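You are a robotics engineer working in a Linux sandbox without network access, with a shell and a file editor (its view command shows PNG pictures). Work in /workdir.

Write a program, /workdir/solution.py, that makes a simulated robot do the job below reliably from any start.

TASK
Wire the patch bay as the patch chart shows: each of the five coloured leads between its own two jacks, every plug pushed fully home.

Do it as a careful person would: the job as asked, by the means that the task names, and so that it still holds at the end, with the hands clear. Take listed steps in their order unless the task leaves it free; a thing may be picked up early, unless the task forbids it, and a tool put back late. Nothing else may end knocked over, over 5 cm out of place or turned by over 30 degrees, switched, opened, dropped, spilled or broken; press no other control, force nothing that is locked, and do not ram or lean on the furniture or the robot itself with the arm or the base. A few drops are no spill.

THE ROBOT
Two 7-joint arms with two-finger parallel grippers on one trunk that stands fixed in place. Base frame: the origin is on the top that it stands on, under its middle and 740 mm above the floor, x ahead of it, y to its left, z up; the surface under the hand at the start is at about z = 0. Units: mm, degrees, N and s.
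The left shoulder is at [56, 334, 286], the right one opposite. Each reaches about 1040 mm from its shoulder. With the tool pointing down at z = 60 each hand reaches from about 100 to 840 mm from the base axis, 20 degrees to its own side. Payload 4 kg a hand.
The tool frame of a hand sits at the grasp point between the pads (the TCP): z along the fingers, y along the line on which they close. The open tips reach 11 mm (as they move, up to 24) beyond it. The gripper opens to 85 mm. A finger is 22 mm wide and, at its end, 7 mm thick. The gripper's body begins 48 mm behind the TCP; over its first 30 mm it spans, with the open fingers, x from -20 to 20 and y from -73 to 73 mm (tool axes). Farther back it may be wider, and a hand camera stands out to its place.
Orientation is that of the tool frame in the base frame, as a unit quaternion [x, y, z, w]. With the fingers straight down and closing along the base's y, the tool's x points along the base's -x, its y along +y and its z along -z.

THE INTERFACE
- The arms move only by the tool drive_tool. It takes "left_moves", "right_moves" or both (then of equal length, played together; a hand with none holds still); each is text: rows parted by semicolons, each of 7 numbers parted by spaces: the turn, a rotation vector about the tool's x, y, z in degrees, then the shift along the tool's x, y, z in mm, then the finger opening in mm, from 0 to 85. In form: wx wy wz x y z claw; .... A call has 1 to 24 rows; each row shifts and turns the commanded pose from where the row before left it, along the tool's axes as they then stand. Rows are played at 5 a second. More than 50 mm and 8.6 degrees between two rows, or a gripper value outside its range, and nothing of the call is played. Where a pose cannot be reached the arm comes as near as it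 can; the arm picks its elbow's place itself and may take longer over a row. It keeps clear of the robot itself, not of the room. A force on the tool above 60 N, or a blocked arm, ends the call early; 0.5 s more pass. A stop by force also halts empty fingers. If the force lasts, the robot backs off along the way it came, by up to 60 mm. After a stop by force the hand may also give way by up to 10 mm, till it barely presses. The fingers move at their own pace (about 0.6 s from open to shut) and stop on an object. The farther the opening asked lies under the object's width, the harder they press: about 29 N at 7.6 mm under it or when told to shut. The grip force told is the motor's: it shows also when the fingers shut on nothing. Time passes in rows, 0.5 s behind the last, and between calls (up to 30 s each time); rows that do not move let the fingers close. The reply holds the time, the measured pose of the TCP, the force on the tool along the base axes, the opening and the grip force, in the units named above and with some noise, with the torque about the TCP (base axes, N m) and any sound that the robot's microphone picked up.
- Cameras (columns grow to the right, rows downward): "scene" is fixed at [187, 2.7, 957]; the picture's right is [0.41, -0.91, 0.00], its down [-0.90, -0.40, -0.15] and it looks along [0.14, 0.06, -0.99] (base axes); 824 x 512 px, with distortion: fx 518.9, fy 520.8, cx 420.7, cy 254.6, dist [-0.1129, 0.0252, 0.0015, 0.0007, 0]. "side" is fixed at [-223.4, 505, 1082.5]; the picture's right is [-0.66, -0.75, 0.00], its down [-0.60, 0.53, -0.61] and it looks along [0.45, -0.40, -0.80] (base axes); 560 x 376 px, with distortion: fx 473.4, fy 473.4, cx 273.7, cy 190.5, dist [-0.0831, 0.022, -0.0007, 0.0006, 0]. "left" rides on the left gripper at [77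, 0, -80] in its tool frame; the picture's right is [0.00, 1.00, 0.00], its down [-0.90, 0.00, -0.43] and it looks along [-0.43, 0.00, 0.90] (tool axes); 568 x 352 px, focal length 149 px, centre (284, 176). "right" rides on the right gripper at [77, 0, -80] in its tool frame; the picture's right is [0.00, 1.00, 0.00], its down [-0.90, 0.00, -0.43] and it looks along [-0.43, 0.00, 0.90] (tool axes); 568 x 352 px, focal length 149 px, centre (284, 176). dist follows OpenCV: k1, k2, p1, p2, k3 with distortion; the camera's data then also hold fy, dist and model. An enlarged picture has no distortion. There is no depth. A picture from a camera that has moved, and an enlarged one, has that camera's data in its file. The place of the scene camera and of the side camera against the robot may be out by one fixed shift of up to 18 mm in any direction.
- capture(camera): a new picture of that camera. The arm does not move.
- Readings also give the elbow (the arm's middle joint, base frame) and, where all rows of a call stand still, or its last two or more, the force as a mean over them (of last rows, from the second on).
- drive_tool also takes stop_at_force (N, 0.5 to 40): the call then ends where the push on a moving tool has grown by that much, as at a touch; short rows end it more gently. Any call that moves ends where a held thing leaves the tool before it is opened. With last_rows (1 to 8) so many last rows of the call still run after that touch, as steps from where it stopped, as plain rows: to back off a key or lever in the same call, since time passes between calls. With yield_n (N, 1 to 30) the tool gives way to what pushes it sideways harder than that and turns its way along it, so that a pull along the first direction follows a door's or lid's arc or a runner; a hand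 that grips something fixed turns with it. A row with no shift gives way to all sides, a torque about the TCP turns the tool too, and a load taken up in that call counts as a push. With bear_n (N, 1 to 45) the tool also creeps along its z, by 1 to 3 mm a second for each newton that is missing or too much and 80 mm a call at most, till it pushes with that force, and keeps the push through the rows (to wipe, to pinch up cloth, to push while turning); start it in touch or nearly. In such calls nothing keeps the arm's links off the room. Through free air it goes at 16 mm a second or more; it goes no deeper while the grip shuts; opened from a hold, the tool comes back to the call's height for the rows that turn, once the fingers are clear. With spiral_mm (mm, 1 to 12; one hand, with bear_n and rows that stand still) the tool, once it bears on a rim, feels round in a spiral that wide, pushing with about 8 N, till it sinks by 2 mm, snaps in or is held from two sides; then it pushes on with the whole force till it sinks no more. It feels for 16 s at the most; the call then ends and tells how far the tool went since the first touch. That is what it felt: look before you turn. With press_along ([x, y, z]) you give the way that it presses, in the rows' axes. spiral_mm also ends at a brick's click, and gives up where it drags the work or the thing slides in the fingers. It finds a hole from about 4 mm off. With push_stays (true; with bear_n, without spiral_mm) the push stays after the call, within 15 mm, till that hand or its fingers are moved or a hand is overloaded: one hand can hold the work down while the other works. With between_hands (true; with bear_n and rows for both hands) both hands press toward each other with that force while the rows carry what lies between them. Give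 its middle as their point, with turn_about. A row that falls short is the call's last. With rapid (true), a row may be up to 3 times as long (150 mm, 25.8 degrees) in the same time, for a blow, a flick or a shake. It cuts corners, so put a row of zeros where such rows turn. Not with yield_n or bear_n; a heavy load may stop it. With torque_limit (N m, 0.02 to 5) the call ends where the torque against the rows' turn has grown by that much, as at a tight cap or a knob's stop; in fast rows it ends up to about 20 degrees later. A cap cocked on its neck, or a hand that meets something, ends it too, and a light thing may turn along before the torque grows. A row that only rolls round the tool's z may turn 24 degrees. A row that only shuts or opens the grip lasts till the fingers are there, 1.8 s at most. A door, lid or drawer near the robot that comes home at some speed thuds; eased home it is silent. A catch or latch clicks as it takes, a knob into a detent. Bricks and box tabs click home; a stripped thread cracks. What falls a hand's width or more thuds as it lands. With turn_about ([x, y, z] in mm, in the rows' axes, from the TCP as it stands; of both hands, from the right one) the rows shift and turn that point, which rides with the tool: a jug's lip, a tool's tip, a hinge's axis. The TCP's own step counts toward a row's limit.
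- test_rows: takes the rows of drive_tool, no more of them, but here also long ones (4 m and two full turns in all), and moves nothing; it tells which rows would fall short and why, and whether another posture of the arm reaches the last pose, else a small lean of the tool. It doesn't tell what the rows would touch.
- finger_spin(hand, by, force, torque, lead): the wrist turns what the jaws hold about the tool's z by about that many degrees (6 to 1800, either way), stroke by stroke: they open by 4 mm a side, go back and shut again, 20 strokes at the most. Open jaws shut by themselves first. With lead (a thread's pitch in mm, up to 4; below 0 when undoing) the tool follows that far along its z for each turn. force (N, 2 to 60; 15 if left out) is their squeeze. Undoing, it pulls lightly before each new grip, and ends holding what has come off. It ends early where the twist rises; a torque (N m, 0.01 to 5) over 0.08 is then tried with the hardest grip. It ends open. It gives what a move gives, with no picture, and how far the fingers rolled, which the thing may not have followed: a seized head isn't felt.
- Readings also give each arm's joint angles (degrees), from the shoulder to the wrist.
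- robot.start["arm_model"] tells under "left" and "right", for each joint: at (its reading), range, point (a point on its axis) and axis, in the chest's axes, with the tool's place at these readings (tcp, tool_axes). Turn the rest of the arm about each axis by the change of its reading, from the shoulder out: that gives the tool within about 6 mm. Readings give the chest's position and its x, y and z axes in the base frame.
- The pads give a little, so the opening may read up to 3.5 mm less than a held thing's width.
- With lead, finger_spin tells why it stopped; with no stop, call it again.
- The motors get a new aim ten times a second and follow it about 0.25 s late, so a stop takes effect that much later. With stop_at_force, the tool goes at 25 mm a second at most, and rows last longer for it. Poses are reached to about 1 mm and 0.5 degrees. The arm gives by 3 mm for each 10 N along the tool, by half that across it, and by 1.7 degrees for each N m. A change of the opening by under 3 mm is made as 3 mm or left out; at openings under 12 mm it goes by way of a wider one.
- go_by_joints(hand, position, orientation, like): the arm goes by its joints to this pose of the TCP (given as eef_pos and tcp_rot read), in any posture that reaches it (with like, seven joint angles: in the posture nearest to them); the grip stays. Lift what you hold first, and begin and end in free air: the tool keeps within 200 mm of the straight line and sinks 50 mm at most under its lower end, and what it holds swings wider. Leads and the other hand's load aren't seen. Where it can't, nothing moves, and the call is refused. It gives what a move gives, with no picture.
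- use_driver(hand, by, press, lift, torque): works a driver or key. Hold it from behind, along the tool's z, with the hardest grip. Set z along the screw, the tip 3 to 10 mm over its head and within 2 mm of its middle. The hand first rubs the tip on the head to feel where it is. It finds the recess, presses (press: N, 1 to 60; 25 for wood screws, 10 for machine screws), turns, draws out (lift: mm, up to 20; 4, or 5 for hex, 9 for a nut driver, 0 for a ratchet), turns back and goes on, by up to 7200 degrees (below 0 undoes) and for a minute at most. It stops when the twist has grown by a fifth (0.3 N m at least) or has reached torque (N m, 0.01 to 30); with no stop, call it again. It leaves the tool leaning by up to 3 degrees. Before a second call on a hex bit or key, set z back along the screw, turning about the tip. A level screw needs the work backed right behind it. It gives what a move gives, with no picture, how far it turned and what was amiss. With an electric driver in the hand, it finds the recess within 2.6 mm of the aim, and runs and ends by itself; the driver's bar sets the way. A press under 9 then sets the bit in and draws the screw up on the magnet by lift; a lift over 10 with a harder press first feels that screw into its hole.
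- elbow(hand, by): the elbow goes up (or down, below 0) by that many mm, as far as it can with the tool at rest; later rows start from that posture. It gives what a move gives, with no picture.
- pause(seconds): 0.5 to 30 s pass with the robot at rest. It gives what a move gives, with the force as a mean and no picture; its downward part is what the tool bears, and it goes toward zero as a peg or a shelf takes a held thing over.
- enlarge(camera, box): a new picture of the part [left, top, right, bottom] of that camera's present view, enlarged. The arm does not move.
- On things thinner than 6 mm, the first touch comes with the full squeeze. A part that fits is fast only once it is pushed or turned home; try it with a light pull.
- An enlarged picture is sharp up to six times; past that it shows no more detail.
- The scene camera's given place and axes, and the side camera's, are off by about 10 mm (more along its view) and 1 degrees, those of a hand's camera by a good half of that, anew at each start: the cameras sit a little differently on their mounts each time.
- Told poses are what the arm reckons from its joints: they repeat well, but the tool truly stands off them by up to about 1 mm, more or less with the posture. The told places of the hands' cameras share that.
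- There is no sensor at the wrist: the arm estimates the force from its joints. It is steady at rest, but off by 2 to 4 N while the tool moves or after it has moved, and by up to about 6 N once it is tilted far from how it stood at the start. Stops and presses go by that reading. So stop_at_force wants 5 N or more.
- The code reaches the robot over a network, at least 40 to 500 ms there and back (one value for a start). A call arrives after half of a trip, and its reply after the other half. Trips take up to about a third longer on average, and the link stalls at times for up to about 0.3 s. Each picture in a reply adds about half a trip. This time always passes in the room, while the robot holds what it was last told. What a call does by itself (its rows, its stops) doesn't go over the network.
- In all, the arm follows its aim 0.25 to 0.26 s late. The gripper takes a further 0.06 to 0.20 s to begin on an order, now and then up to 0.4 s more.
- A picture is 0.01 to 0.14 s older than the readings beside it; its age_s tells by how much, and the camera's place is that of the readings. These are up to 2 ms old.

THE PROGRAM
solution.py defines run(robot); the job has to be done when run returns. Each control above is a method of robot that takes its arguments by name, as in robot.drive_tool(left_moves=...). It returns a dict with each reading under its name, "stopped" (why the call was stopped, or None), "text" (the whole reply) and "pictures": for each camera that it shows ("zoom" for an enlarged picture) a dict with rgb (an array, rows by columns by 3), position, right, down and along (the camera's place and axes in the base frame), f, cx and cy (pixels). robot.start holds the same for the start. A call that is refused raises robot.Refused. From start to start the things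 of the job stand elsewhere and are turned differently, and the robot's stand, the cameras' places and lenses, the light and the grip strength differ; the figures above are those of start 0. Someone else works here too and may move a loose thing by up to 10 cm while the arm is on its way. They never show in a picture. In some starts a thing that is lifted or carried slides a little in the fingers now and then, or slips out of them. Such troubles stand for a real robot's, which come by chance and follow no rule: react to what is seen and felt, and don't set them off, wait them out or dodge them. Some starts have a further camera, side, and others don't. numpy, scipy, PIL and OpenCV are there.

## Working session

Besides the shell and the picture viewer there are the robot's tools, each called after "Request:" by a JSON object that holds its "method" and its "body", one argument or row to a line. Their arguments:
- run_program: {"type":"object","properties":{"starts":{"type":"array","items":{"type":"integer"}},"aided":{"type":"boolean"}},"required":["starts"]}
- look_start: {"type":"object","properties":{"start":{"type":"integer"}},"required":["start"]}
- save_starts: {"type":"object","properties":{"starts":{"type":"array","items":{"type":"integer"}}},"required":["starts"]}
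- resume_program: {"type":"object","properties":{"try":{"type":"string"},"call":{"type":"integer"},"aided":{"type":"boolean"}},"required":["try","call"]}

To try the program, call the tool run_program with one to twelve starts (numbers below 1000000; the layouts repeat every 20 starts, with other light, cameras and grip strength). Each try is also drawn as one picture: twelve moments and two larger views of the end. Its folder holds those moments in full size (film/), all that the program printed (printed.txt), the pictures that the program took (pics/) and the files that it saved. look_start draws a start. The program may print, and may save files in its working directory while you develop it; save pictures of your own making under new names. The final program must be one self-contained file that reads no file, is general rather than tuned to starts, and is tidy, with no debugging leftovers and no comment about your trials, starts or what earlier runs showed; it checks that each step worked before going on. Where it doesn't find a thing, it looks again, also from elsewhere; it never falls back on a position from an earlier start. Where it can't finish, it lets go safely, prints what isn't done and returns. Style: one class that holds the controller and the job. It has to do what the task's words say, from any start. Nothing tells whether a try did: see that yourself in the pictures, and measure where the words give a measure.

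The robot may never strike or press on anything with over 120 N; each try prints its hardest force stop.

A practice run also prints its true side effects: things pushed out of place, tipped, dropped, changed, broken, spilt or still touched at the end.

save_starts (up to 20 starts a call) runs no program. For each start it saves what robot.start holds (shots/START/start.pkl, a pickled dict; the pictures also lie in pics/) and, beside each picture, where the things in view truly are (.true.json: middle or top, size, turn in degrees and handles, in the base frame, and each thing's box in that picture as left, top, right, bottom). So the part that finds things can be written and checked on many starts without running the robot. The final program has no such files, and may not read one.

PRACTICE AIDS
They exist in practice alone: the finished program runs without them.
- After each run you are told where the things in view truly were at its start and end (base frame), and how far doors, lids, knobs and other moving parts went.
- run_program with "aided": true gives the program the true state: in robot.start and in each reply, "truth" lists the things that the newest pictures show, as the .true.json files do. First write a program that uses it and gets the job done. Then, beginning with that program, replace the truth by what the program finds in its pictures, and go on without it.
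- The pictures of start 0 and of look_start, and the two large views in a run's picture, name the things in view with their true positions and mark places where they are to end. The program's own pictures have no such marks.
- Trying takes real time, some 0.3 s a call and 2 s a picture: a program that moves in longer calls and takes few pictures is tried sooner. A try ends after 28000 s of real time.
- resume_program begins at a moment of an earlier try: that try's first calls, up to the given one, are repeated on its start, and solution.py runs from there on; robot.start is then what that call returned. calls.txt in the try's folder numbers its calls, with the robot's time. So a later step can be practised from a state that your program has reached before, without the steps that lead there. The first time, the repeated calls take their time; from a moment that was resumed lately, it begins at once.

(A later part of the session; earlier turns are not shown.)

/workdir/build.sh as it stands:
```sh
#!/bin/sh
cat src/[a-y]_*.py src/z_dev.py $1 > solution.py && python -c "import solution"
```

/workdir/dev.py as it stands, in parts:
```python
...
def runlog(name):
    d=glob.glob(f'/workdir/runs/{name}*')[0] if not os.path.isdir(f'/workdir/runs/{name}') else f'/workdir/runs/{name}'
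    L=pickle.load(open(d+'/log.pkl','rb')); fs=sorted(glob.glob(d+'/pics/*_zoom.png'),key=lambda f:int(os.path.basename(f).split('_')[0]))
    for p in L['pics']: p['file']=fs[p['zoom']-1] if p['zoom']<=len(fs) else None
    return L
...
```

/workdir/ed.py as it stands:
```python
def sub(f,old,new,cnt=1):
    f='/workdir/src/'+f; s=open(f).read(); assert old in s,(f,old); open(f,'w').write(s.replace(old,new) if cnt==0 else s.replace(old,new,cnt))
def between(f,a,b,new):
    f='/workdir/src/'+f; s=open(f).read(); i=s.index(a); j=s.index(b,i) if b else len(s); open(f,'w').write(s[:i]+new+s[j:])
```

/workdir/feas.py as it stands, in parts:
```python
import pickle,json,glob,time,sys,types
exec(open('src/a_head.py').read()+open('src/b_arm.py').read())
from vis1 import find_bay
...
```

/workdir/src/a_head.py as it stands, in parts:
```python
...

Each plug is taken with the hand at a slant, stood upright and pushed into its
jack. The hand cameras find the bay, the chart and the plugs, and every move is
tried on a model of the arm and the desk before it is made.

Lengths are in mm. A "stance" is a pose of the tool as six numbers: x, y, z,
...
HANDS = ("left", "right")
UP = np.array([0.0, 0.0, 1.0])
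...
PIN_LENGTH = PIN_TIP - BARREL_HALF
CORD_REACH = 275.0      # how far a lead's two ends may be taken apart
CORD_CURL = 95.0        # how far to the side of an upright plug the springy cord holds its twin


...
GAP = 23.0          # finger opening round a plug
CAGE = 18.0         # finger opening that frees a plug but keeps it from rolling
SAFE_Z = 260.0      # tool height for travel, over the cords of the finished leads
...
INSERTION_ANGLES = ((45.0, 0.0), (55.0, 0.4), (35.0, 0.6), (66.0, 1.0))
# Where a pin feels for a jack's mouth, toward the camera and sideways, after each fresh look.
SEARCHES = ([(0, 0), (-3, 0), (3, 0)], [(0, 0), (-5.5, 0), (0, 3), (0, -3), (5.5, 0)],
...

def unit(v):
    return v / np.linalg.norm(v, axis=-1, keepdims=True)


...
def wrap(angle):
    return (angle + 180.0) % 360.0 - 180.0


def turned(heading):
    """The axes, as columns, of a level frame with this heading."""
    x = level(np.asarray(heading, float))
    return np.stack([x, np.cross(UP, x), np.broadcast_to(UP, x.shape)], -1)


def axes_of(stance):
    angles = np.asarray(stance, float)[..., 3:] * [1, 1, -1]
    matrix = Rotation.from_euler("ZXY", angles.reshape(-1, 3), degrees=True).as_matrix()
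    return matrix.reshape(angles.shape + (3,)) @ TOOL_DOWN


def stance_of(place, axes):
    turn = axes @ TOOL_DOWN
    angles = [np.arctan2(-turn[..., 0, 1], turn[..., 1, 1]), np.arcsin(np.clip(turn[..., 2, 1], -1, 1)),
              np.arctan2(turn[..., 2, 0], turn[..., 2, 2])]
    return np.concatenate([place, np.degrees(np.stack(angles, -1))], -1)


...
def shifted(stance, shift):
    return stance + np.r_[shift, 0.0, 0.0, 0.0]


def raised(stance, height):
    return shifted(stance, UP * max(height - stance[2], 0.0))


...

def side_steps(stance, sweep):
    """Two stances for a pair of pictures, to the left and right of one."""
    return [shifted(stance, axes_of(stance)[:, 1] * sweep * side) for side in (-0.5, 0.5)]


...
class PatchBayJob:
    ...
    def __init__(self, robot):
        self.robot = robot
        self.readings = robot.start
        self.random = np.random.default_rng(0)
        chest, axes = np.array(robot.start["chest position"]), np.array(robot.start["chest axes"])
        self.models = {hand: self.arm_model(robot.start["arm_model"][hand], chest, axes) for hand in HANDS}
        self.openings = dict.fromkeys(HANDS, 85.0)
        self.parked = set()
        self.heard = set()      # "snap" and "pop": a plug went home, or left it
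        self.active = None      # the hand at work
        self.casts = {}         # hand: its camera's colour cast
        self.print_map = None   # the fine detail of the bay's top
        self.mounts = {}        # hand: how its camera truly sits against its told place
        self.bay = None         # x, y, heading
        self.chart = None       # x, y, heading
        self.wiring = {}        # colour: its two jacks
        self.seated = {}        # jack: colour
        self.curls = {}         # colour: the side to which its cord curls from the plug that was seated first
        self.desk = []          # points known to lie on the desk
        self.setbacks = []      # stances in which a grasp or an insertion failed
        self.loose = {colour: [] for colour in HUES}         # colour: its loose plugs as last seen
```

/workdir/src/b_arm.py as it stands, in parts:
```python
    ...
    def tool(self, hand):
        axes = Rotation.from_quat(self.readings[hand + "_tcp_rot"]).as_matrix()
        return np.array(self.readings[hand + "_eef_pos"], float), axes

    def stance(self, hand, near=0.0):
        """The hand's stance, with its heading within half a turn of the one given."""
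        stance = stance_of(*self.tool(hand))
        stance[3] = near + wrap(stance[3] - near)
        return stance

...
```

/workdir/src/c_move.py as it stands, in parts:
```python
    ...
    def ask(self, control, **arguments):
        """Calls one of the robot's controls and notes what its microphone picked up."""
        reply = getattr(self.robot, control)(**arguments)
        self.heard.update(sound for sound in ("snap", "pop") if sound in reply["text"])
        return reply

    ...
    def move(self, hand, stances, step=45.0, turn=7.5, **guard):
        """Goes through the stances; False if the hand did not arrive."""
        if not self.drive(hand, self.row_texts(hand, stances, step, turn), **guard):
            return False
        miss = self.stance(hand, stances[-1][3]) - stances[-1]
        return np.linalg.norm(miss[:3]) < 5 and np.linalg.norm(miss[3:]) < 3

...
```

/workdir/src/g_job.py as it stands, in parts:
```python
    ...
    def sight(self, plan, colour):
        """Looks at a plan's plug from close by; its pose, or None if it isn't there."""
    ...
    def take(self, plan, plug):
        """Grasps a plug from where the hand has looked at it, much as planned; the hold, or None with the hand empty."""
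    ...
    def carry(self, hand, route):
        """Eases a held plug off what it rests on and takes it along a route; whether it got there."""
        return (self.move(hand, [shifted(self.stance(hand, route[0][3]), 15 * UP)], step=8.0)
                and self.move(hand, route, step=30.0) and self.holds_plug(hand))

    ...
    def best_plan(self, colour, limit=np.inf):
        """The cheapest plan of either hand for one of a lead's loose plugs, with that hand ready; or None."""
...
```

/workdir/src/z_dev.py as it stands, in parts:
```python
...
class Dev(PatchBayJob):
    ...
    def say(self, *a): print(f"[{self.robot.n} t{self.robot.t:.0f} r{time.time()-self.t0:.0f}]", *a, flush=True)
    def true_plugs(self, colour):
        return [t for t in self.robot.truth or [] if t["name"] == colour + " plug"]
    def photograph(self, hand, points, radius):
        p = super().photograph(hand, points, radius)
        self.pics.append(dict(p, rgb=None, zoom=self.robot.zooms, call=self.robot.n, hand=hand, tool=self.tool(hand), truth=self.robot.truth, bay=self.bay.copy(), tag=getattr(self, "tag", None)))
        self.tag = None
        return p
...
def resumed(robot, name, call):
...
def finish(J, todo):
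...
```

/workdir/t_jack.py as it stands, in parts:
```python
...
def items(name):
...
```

View /workdir/runs/017_start24/film.png

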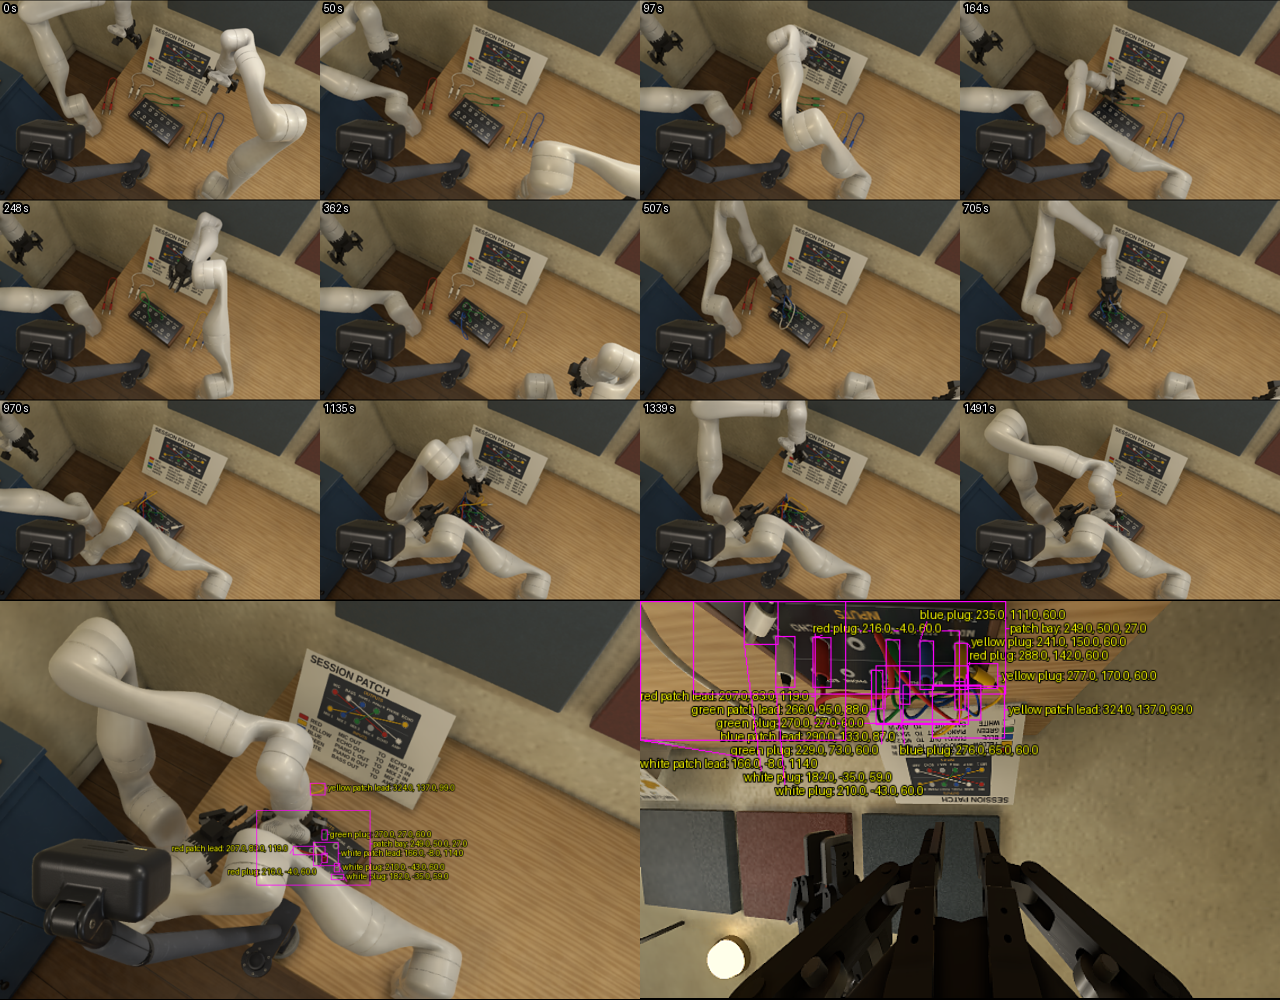

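```bash
cd /workdir; cp -r src src_onehand; cat x1.py; cat > x2.py <<'EOF'


def run(robot):
    J = resumed(robot, "017_start24", 52)
    def show(tag, hand):
        J.photograph(hand, J.tool(hand)[0] - 80 * UP, 250.0)
        st = J.stance(hand)
        out = []
        for t in J.true_plugs("green"):
            c = (np.array(t["centre"]) - st[:3]) @ turned(st[3])
            out.append((c.round().tolist(), t.get("tilt"), t.get("turn")))
        J.say(tag, st.round(), out)
    def todo():
        J.colour = "green"
        plan = J.best_plan("green"); hand = plan["hand"]
        plug = J.sight(plan, "green"); hold = J.take(plan, plug)
        print([t for t in J.true_plugs("green")])
        here = J.stance(hand)
        J.carry(hand, [raised(here, 420)])
        show("lifted", hand)
        top = raised(plan["route"][-1], 420); top[3] = here[3] + wrap(top[3] - here[3])
        J.move(hand, [top], step=30.0)
        for k in range(4):
            show("P%d" % k, hand)
            J.ask("pause", seconds=0.7)
        J.ask("capture", camera="side")
        for slant in (-60, -75, -30, -45):
            top[5] = slant
            J.move(hand, [top]); show("slant", hand); J.ask("pause", seconds=2); show("slant", hand)
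        for lean in (25, -25, 0):
            top[4] = lean
            J.move(hand, [top]); J.ask("pause", seconds=2); show("lean", hand)
        J.ask("capture", camera="side")
    finish(J, todo)
EOF
./build.sh x2.py
```

```text
def run(robot):
    J = resumed(robot, "014_start0", 115)
    def todo():
        hand, colour, jack = "right", "blue", 7; J.openings[hand] = 0.0; J.active = hand
        J.mounts, _ = pickle.load(open("/workdir/runs/014_start0/cal.pkl", "rb"))
        for offset in [(0, 0), (-1.5, 0), (1.5, 0), (0, 1.5), (0, -1.5)]:
            hold, home = J.line_up(hand, colour, jack, J.hold_for(45.0))
            aim = shifted(home, turned(home[3]) @ np.r_[offset, 0])
            J.move(hand, [shifted(aim, UP * (PIN_LENGTH + 5))], step=25.0)
            f0 = np.array(J.readings[hand + "_contact_force"])
            print("OFFSET", offset, "f0", f0)
            J.tag = "near"; J.photograph(hand, J.on_bay(JACKS[jack]) + 20 * UP, 40.0)
            J.snapped = False
            for h in (27, 23, 19, 15, 11, 7, 3, 0, -3, -6):
                ok = J.move(hand, [shifted(aim, UP * h)], step=2.0)
                f = (np.array(J.readings[hand + "_contact_force"]) - f0) @ turned(home[3])
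                print("   h", h, "at", (J.stance(hand, aim[3]) - aim)[:3] @ turned(home[3]), (J.stance(hand, aim[3]) - aim)[3:], "F", f, J.snapped, J.readings["stopped"])
                if f[2] > 28 or J.snapped: break
            J.tag = "deep"; J.photograph(hand, J.on_bay(JACKS[jack]) + 20 * UP, 40.0)
            J.move(hand, [shifted(aim, UP * (PIN_LENGTH + 5)), J.over(aim)], step=10.0)
    finish(J, todo)
```

Request:
{"method": "resume_program", "body": {
  "try": "017_start24",
  "call": 52,
  "aided": true
}}

```text
start 24: the program ran to its end; ended at 220 s after 50 calls; force stops 0; side effects: pb green lead b is still touched; picture: runs/018_start24/film.png
truly, at the start (base frame, mm): red patch lead middle [295.0, 377.0, 2.0]; red plug middle [177.0, 345.0, 7.0], turned -64.0 degrees; red plug middle [194.0, 309.0, 7.0], turned -64.0 degrees; yellow patch lead middle [356.0, -155.0, 3.0]; yellow plug middle [235.0, -141.0, 7.0], turned -87.0 degrees; yellow plug middle [237.0, -181.0, 7.0], turned -87.0 degrees; blue patch lead middle [398.0, -231.0, 3.0]; blue plug middle [277.0, -216.0, 7.0], turned -88.0 degrees; blue plug middle [279.0, -256.0, 7.0], turned -88.0 degrees; green patch lead middle [372.0, 120.0, 3.0]; green plug middle [394.0, -1.0, 7.0], turned 25.0 degrees; green plug middle [430.0, 16.0, 7.0], turned 25.0 degrees; white patch lead middle [434.0, 251.0, 3.0]; white plug middle [333.0, 267.0, 7.0], turned -75.0 degrees; white plug middle [343.0, 228.0, 7.0], turned -75.0 degrees; patch chart middle [572.0, 73.0, 133.0], turned -90.0 degrees
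truly, at the end (base frame, mm): red patch lead middle [295.0, 377.0, 2.0]; red plug middle [177.0, 345.0, 7.0], turned -64.0 degrees; red plug middle [194.0, 309.0, 7.0], turned -64.0 degrees; yellow patch lead middle [356.0, -155.0, 3.0]; yellow plug middle [235.0, -141.0, 7.0], turned -87.0 degrees; yellow plug middle [237.0, -181.0, 7.0], turned -87.0 degrees; blue patch lead middle [398.0, -231.0, 3.0]; blue plug middle [277.0, -216.0, 7.0], turned -88.0 degrees; blue plug middle [279.0, -256.0, 7.0], turned -88.0 degrees; green patch lead middle [231.0, 110.0, 316.0]; green plug middle [210.0, 115.0, 116.0], turned -170.0 degrees; green plug middle [225.0, 73.0, 394.0], turned 19.0 degrees; white patch lead middle [434.0, 251.0, 3.0]; white plug middle [333.0, 267.0, 7.0], turned -75.0 degrees; white plug middle [343.0, 228.0, 7.0], turned -75.0 degrees; patch bay middle [247.0, 49.0, 27.0], turned -98.0 degrees
[53 t158 r5]  plan right jack 8 cost 2.8 angle 45.0 roll 0.0 head 38>30 top 270  
[{'name': 'green plug', 'centre': [394.0, -1.0, 7.0], 'size': [14.0, 14.0, 76.0], 'yaw': 25.0, 'tilt': 90, 'foot_top_z': [0.0, 14.0]}, {'name': 'green plug', 'centre': [429.0, 15.0, 7.0], 'size': [14.0, 14.0, 76.0], 'yaw': 25.0, 'tilt': 90, 'foot_top_z': [0.0, 14.0]}]
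[65 t178 r32]   CARRY FAILED [(63, 14, 26, ''), (64, 14, 41, ''), (65, 14, 403, '')] [-0.2, -1.0, -0.3]
[66 t178 r34] lifted [418.  40. 403. -64.   0.  45.] [([-46.0, 1.0, -359.0], 11, None), ([25.0, -0.0, -19.0], 90, None)]
[68 t181 r43] P0 [232.  55. 420. -68.   0. -45.] [([-110.0, 17.0, -286.0], 8, None), ([-18.0, 0.0, -26.0], 1, None)]
[70 t183 r48] P1 [232.  55. 420. -68.   0. -45.] [([-75.0, -6.0, -294.0], 9, None), ([-18.0, 0.0, -26.0], 1, None)]
[72 t184 r52] P2 [232.  55. 420. -68.   0. -45.] [([-57.0, -9.0, -298.0], 11, None), ([-18.0, 0.0, -26.0], 1, None)]
[74 t186 r55] P3 [232.  55. 420. -68.   0. -45.] [([-85.0, 6.0, -296.0], 7, None), ([-18.0, 0.0, -26.0], 1, None)]
[78 t189 r64] slant [233.  56. 420. -68.  -0. -60.] [([-66.0, 7.0, -290.0], 7, None), ([-25.0, -1.0, -20.0], 14, None)]
[80 t192 r71] slant [233.  56. 420. -68.  -0. -60.] [([-65.0, 2.0, -292.0], 8, None), ([-25.0, -1.0, -20.0], 14, None)]
[82 t193 r76] slant [233.  56. 421. -68.   0. -75.] [([-57.0, 5.0, -286.0], 8, None), ([-29.0, -0.0, -13.0], 29, None)]
[84 t196 r82] slant [233.  56. 421. -68.   0. -75.] [([-57.0, 4.0, -288.0], 8, None), ([-29.0, -0.0, -14.0], 29, None)]
[86 t198 r88] slant [232.  56. 420. -68.   0. -30.] [([-58.0, 2.0, -314.0], 8, None), ([-11.0, -1.0, -30.0], 16, None)]
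[88 t201 r94] slant [232.  56. 420. -68.   0. -30.] [([-61.0, -1.0, -315.0], 8, None), ([-11.0, -1.0, -30.0], 16, None)]
[90 t202 r98] slant [232.  56. 418. -68.  -0. -45.] [([-65.0, -1.0, -302.0], 8, None), ([-19.0, -1.0, -26.0], 1, None)]
[92 t205 r104] slant [232.  56. 418. -68.  -0. -45.] [([-64.0, 0.0, -302.0], 8, None), ([-18.0, 0.0, -24.0], 1, None)]
[95 t210 r112] lean [233.  56. 421. -68.  25. -45.] [([-64.0, -1.0, -305.0], 8, None), ([-19.0, 11.0, -24.0], 25, None)]
[98 t215 r120] lean [233.  56. 420. -68. -25. -45.] [([-64.0, -1.0, -304.0], 8, None), ([-18.0, -11.0, -23.0], 25, None)]
[101 t219 r127] lean [232.  56. 420. -68.   0. -45.] [([-63.0, 1.0, -304.0], 8, None), ([-18.0, -1.0, -26.0], 1, None)]
[102 t219 r128] END seated 0 places 0
```

View /workdir/runs/018_start24/film.png

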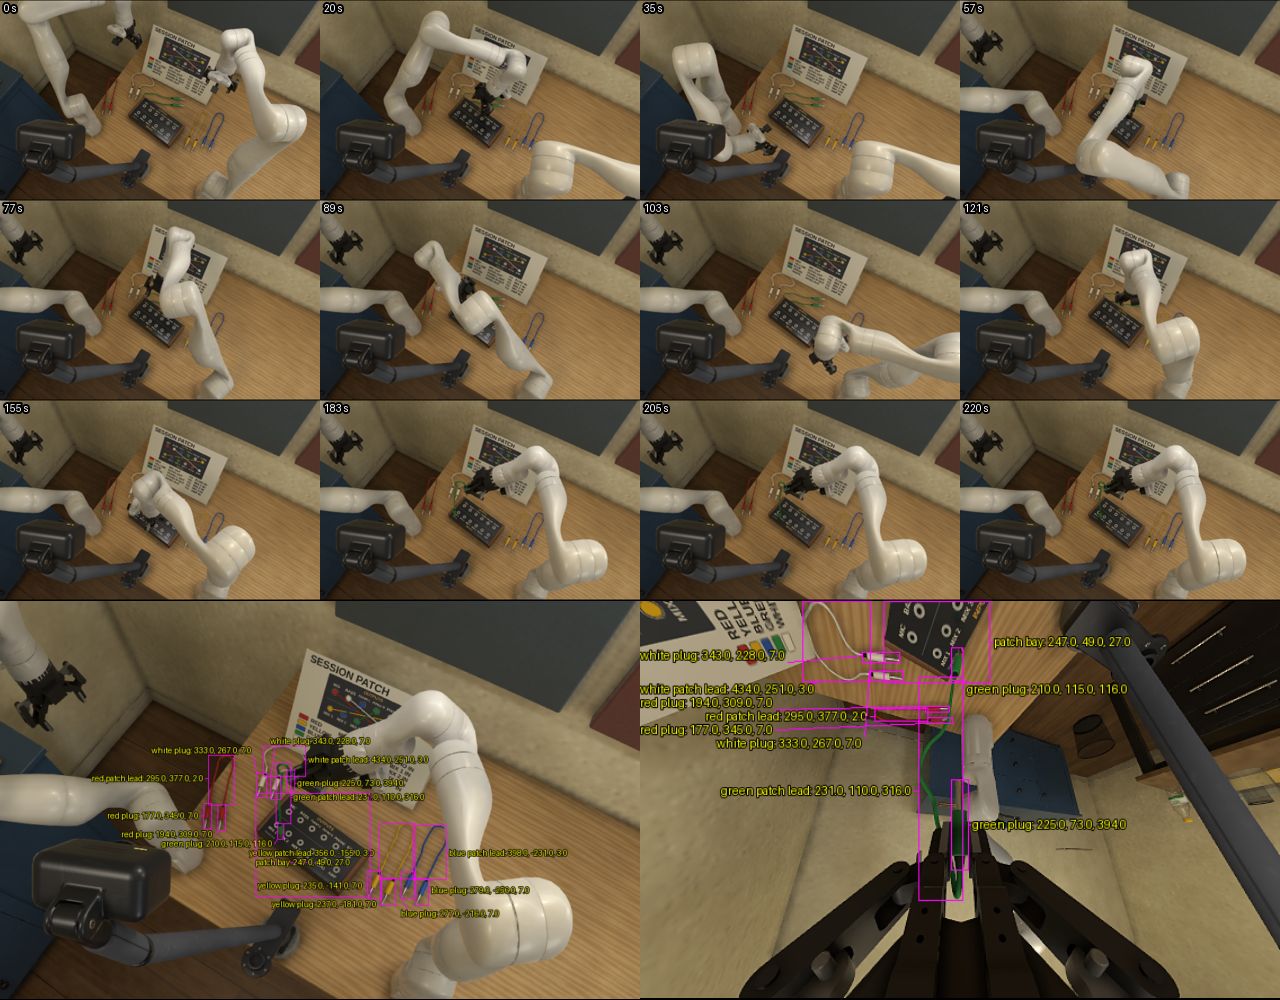

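```bash
cd /workdir; ls runs/017_start24; sed -n 434,446p runs/017_start24/calls.txt | cut -c1-420
```

```text
calls.txt
film
film.png
log.pkl
pics
printed.txt
solution.py
434 967.9 s drive_tool
435 969.6 s drive_tool
436 972.2 s drive_tool
437 980.9 s drive_tool
438 982.9 s drive_tool
439 983.8 s drive_tool
440 983.9 s enlarge
441 985.2 s drive_tool
442 985.4 s enlarge
443 985.7 s enlarge
444 1001.4 s drive_tool
445 1002.4 s drive_tool
446 1003.3 s drive_tool
```

```bash
cd /workdir; cat > x3.py <<'EOF'


def run(robot):
    pickle.dump({k: v for k, v in robot.start.items() if k != "pictures"}, open("now.pkl", "wb"))
    print(robot.start["right_joint angles"], robot.start["left_joint angles"])
EOF
./build.sh x3.py; python - <<'EOF'
import sys; sys.path.insert(0,'/workdir')
from dev import *
L=runlog('017_start24')
for p in L['pics']:
    if 425<p['call']<460: print(p['call'],p['hand'],stance_of(*p['tool']).round())
EOF
```

```text
427 right [ 218.  148.  192. -173.   -0.  -66.]
428 right [ 218.  148.  192. -173.   -0.  -66.]
430 right [213. 151. 194. 172.  -0. -68.]
431 right [213. 151. 194. 172.  -0. -68.]
441 left [271. 316. 281. -48.  -0.   0.]
443 left [202. 256. 279. -48.   0.   0.]
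444 left [202. 256. 279. -48.   0.   0.]
448 left [272. 203. 243. 138.   0.  10.]
450 left [306. 241. 243. 138.  -0.  10.]
451 left [306. 241. 243. 138.  -0.  10.]
```

```bash
cd /workdir; cat ed.py; python - <<'EOF'
from ed import *
# ---- head
sub('src/a_head.py','''Each plug is taken with the hand at a slant, stood upright and pushed into its
jack. The hand cameras find the bay, the chart and the plugs, and every move is
tried on a model of the arm and the desk before it is made.
''','''One hand lifts a lead by a plug and the other catches that plug's twin as it
hangs. Both hold them at a slant, stand them upright and push them into their
jacks in turn. The hand cameras find the bay, the chart and the plugs, and every
move is tried on a model of the arms and the desk before it is made.
''')
sub('src/a_head.py','''CORD_REACH = 275.0      # how far a lead's two ends may be taken apart
CORD_CURL = 95.0        # how far to the side of an upright plug the springy cord holds its twin
''','''HANG = np.array([64.0, 0.0, 293.0])     # from a hanging plug to the tool that holds its twin upright
''')
between('src/a_head.py','CAGE = 18.0','# Where a pin feels','''WIDE_GAP = 40.0     # finger opening round a hanging plug
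SAFE_Z = 260.0      # tool height for travel, over the cords of the finished leads
CATCH_Z = 245.0     # height at which a plug hangs clear of those cords
CATCH_AWAY = 150.0  # how far from the jack of its twin a plug is caught
HOVER = 82.0        # a held pin's height over the bay while it is lined up

# Angles between the fingers and a plug, each with a cost; from 90 on it has to be caught anew for its jack.
GRASP_ANGLES = ((45.0, 0.0), (55.0, 0.4), (35.0, 0.8), (66.0, 1.5), (90.0, 5.0), (110.0, 5.5), (135.0, 6.0))
''')
sub('src/a_head.py','''        self.curls = {}         # colour: the side to which its cord curls from the plug that was seated first
''','''        self.proud = {}         # jack: how far the plug in it is from home
''')
sub('src/a_head.py','''def unit(v):''','''def other_than(hand):
    return HANDS[hand == "left"]


def unit(v):''')
sub('src/a_head.py','''def side_steps(''','''def drawn_back(stance, far):
    """A stance drawn back along the fingers."""
    return shifted(stance, -far * axes_of(stance)[:, 2])


def side_steps(''')
EOF
sed -n 1,75p src/a_head.py | tail -32
```

```text
def sub(f,old,new,cnt=1):
    f='/workdir/src/'+f; s=open(f).read(); assert old in s,(f,old); open(f,'w').write(s.replace(old,new) if cnt==0 else s.replace(old,new,cnt))
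def between(f,a,b,new):
    f='/workdir/src/'+f; s=open(f).read(); i=s.index(a); j=s.index(b,i) if b else len(s); open(f,'w').write(s[:i]+new+s[j:])
    """Points of a plug's outline: along its axis, across, off toward its rim, weight and slope of each.

    Rows of the first kind lie on its sides, the others on the far half or the near half of a rim.
    """
    profile = [*((t, BARREL_RADIUS, 1.0, 0.0) for t in np.linspace(-16, 16, 9)),
               *((t, PIN_RADIUS, 0.8, 0.0) for t in (21, 25, 29, 33, 37, 41, 43, 45)),
               *((t, 3.3 + 0.16 * (t + 26), 0.5, 0.16) for t in (-26, -23.5, -21)),
               (46.7, 2.75, 1.5, -0.9), (47.4, 2.1, 1.5, -1.1)]
    sides = [(t, s * r, 0.0, weight, s * slope) for s in (-1, 1) for t, r, weight, slope in profile]
    outer, near = ([(t, s * u, np.sqrt(r * r - u * u), weight, 0.0) for s in (-1, 1) for t, r, u, weight in rims] for rims in (
        ((18, 7, 4.3, 1), (18, 7, 5.6, 1), (-18, 6.6, 5.4, 1), (48, 1.5, 0.3, 1.5), (48, 1.5, 0.9, 1.5)),
        ((18, 7, 0.8, 1), (18, 7, 2.3, 1), (-18, 4.6, 0.8, 1), (-18, 4.6, 2.6, 1), (-28, 3, 0.5, 1.5), (-28, 3, 1.5, 1.5))))
    return np.array(sides + outer + near), np.repeat([0, 1, 2], [len(sides), len(outer), len(near)])


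OUTLINE, OUTLINE_KIND = plug_outline()

# Colours as log(R/G) and log(B/G), counted from those of the bay's grey top.
HUES = {"green": (-0.66, -0.52), "blue": (-0.38, 0.58), "white": (0.01, -0.04),
        "red": (0.95, -0.1), "yellow": (0.2, -1.1)}

PAD_HALF, PAD_END = 11.0, 23.5
AHEAD = 5.0         # how far the middle of a held barrel is ahead of the pads' contact
GAP = 23.0          # finger opening round a plug
CAGE = 18.0         # finger opening that frees a plug but keeps it from rolling
SAFE_Z = 260.0      # tool height for travel, over the cords of the finished leads
HANG_Z = 420.0      # tool height at which a held plug's twin hangs clear of those cords
HOVER = 82.0        # a held pin's height over the bay while it is lined up

# Angles between the fingers and a plug that suit its insertion, each with a cost.
INSERTION_ANGLES = ((45.0, 0.0), (55.0, 0.4), (35.0, 0.6), (66.0, 1.0))
# Where a pin feels for a jack's mouth, toward the camera and sideways, after each fresh look.Traceback (most recent call last):
  File "<stdin>", line 3, in <module>
  File "/workdir/ed.py", line 2, in sub
    f='/workdir/src/'+f; s=open(f).read(); assert old in s,(f,old); open(f,'w').write(s.replace(old,new) if cnt==0 else s.replace(old,new,cnt))
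                           ~~~~^^^
FileNotFoundError: [Errno 2] No such file or directory: '/workdir/src/src/a_head.py'
```

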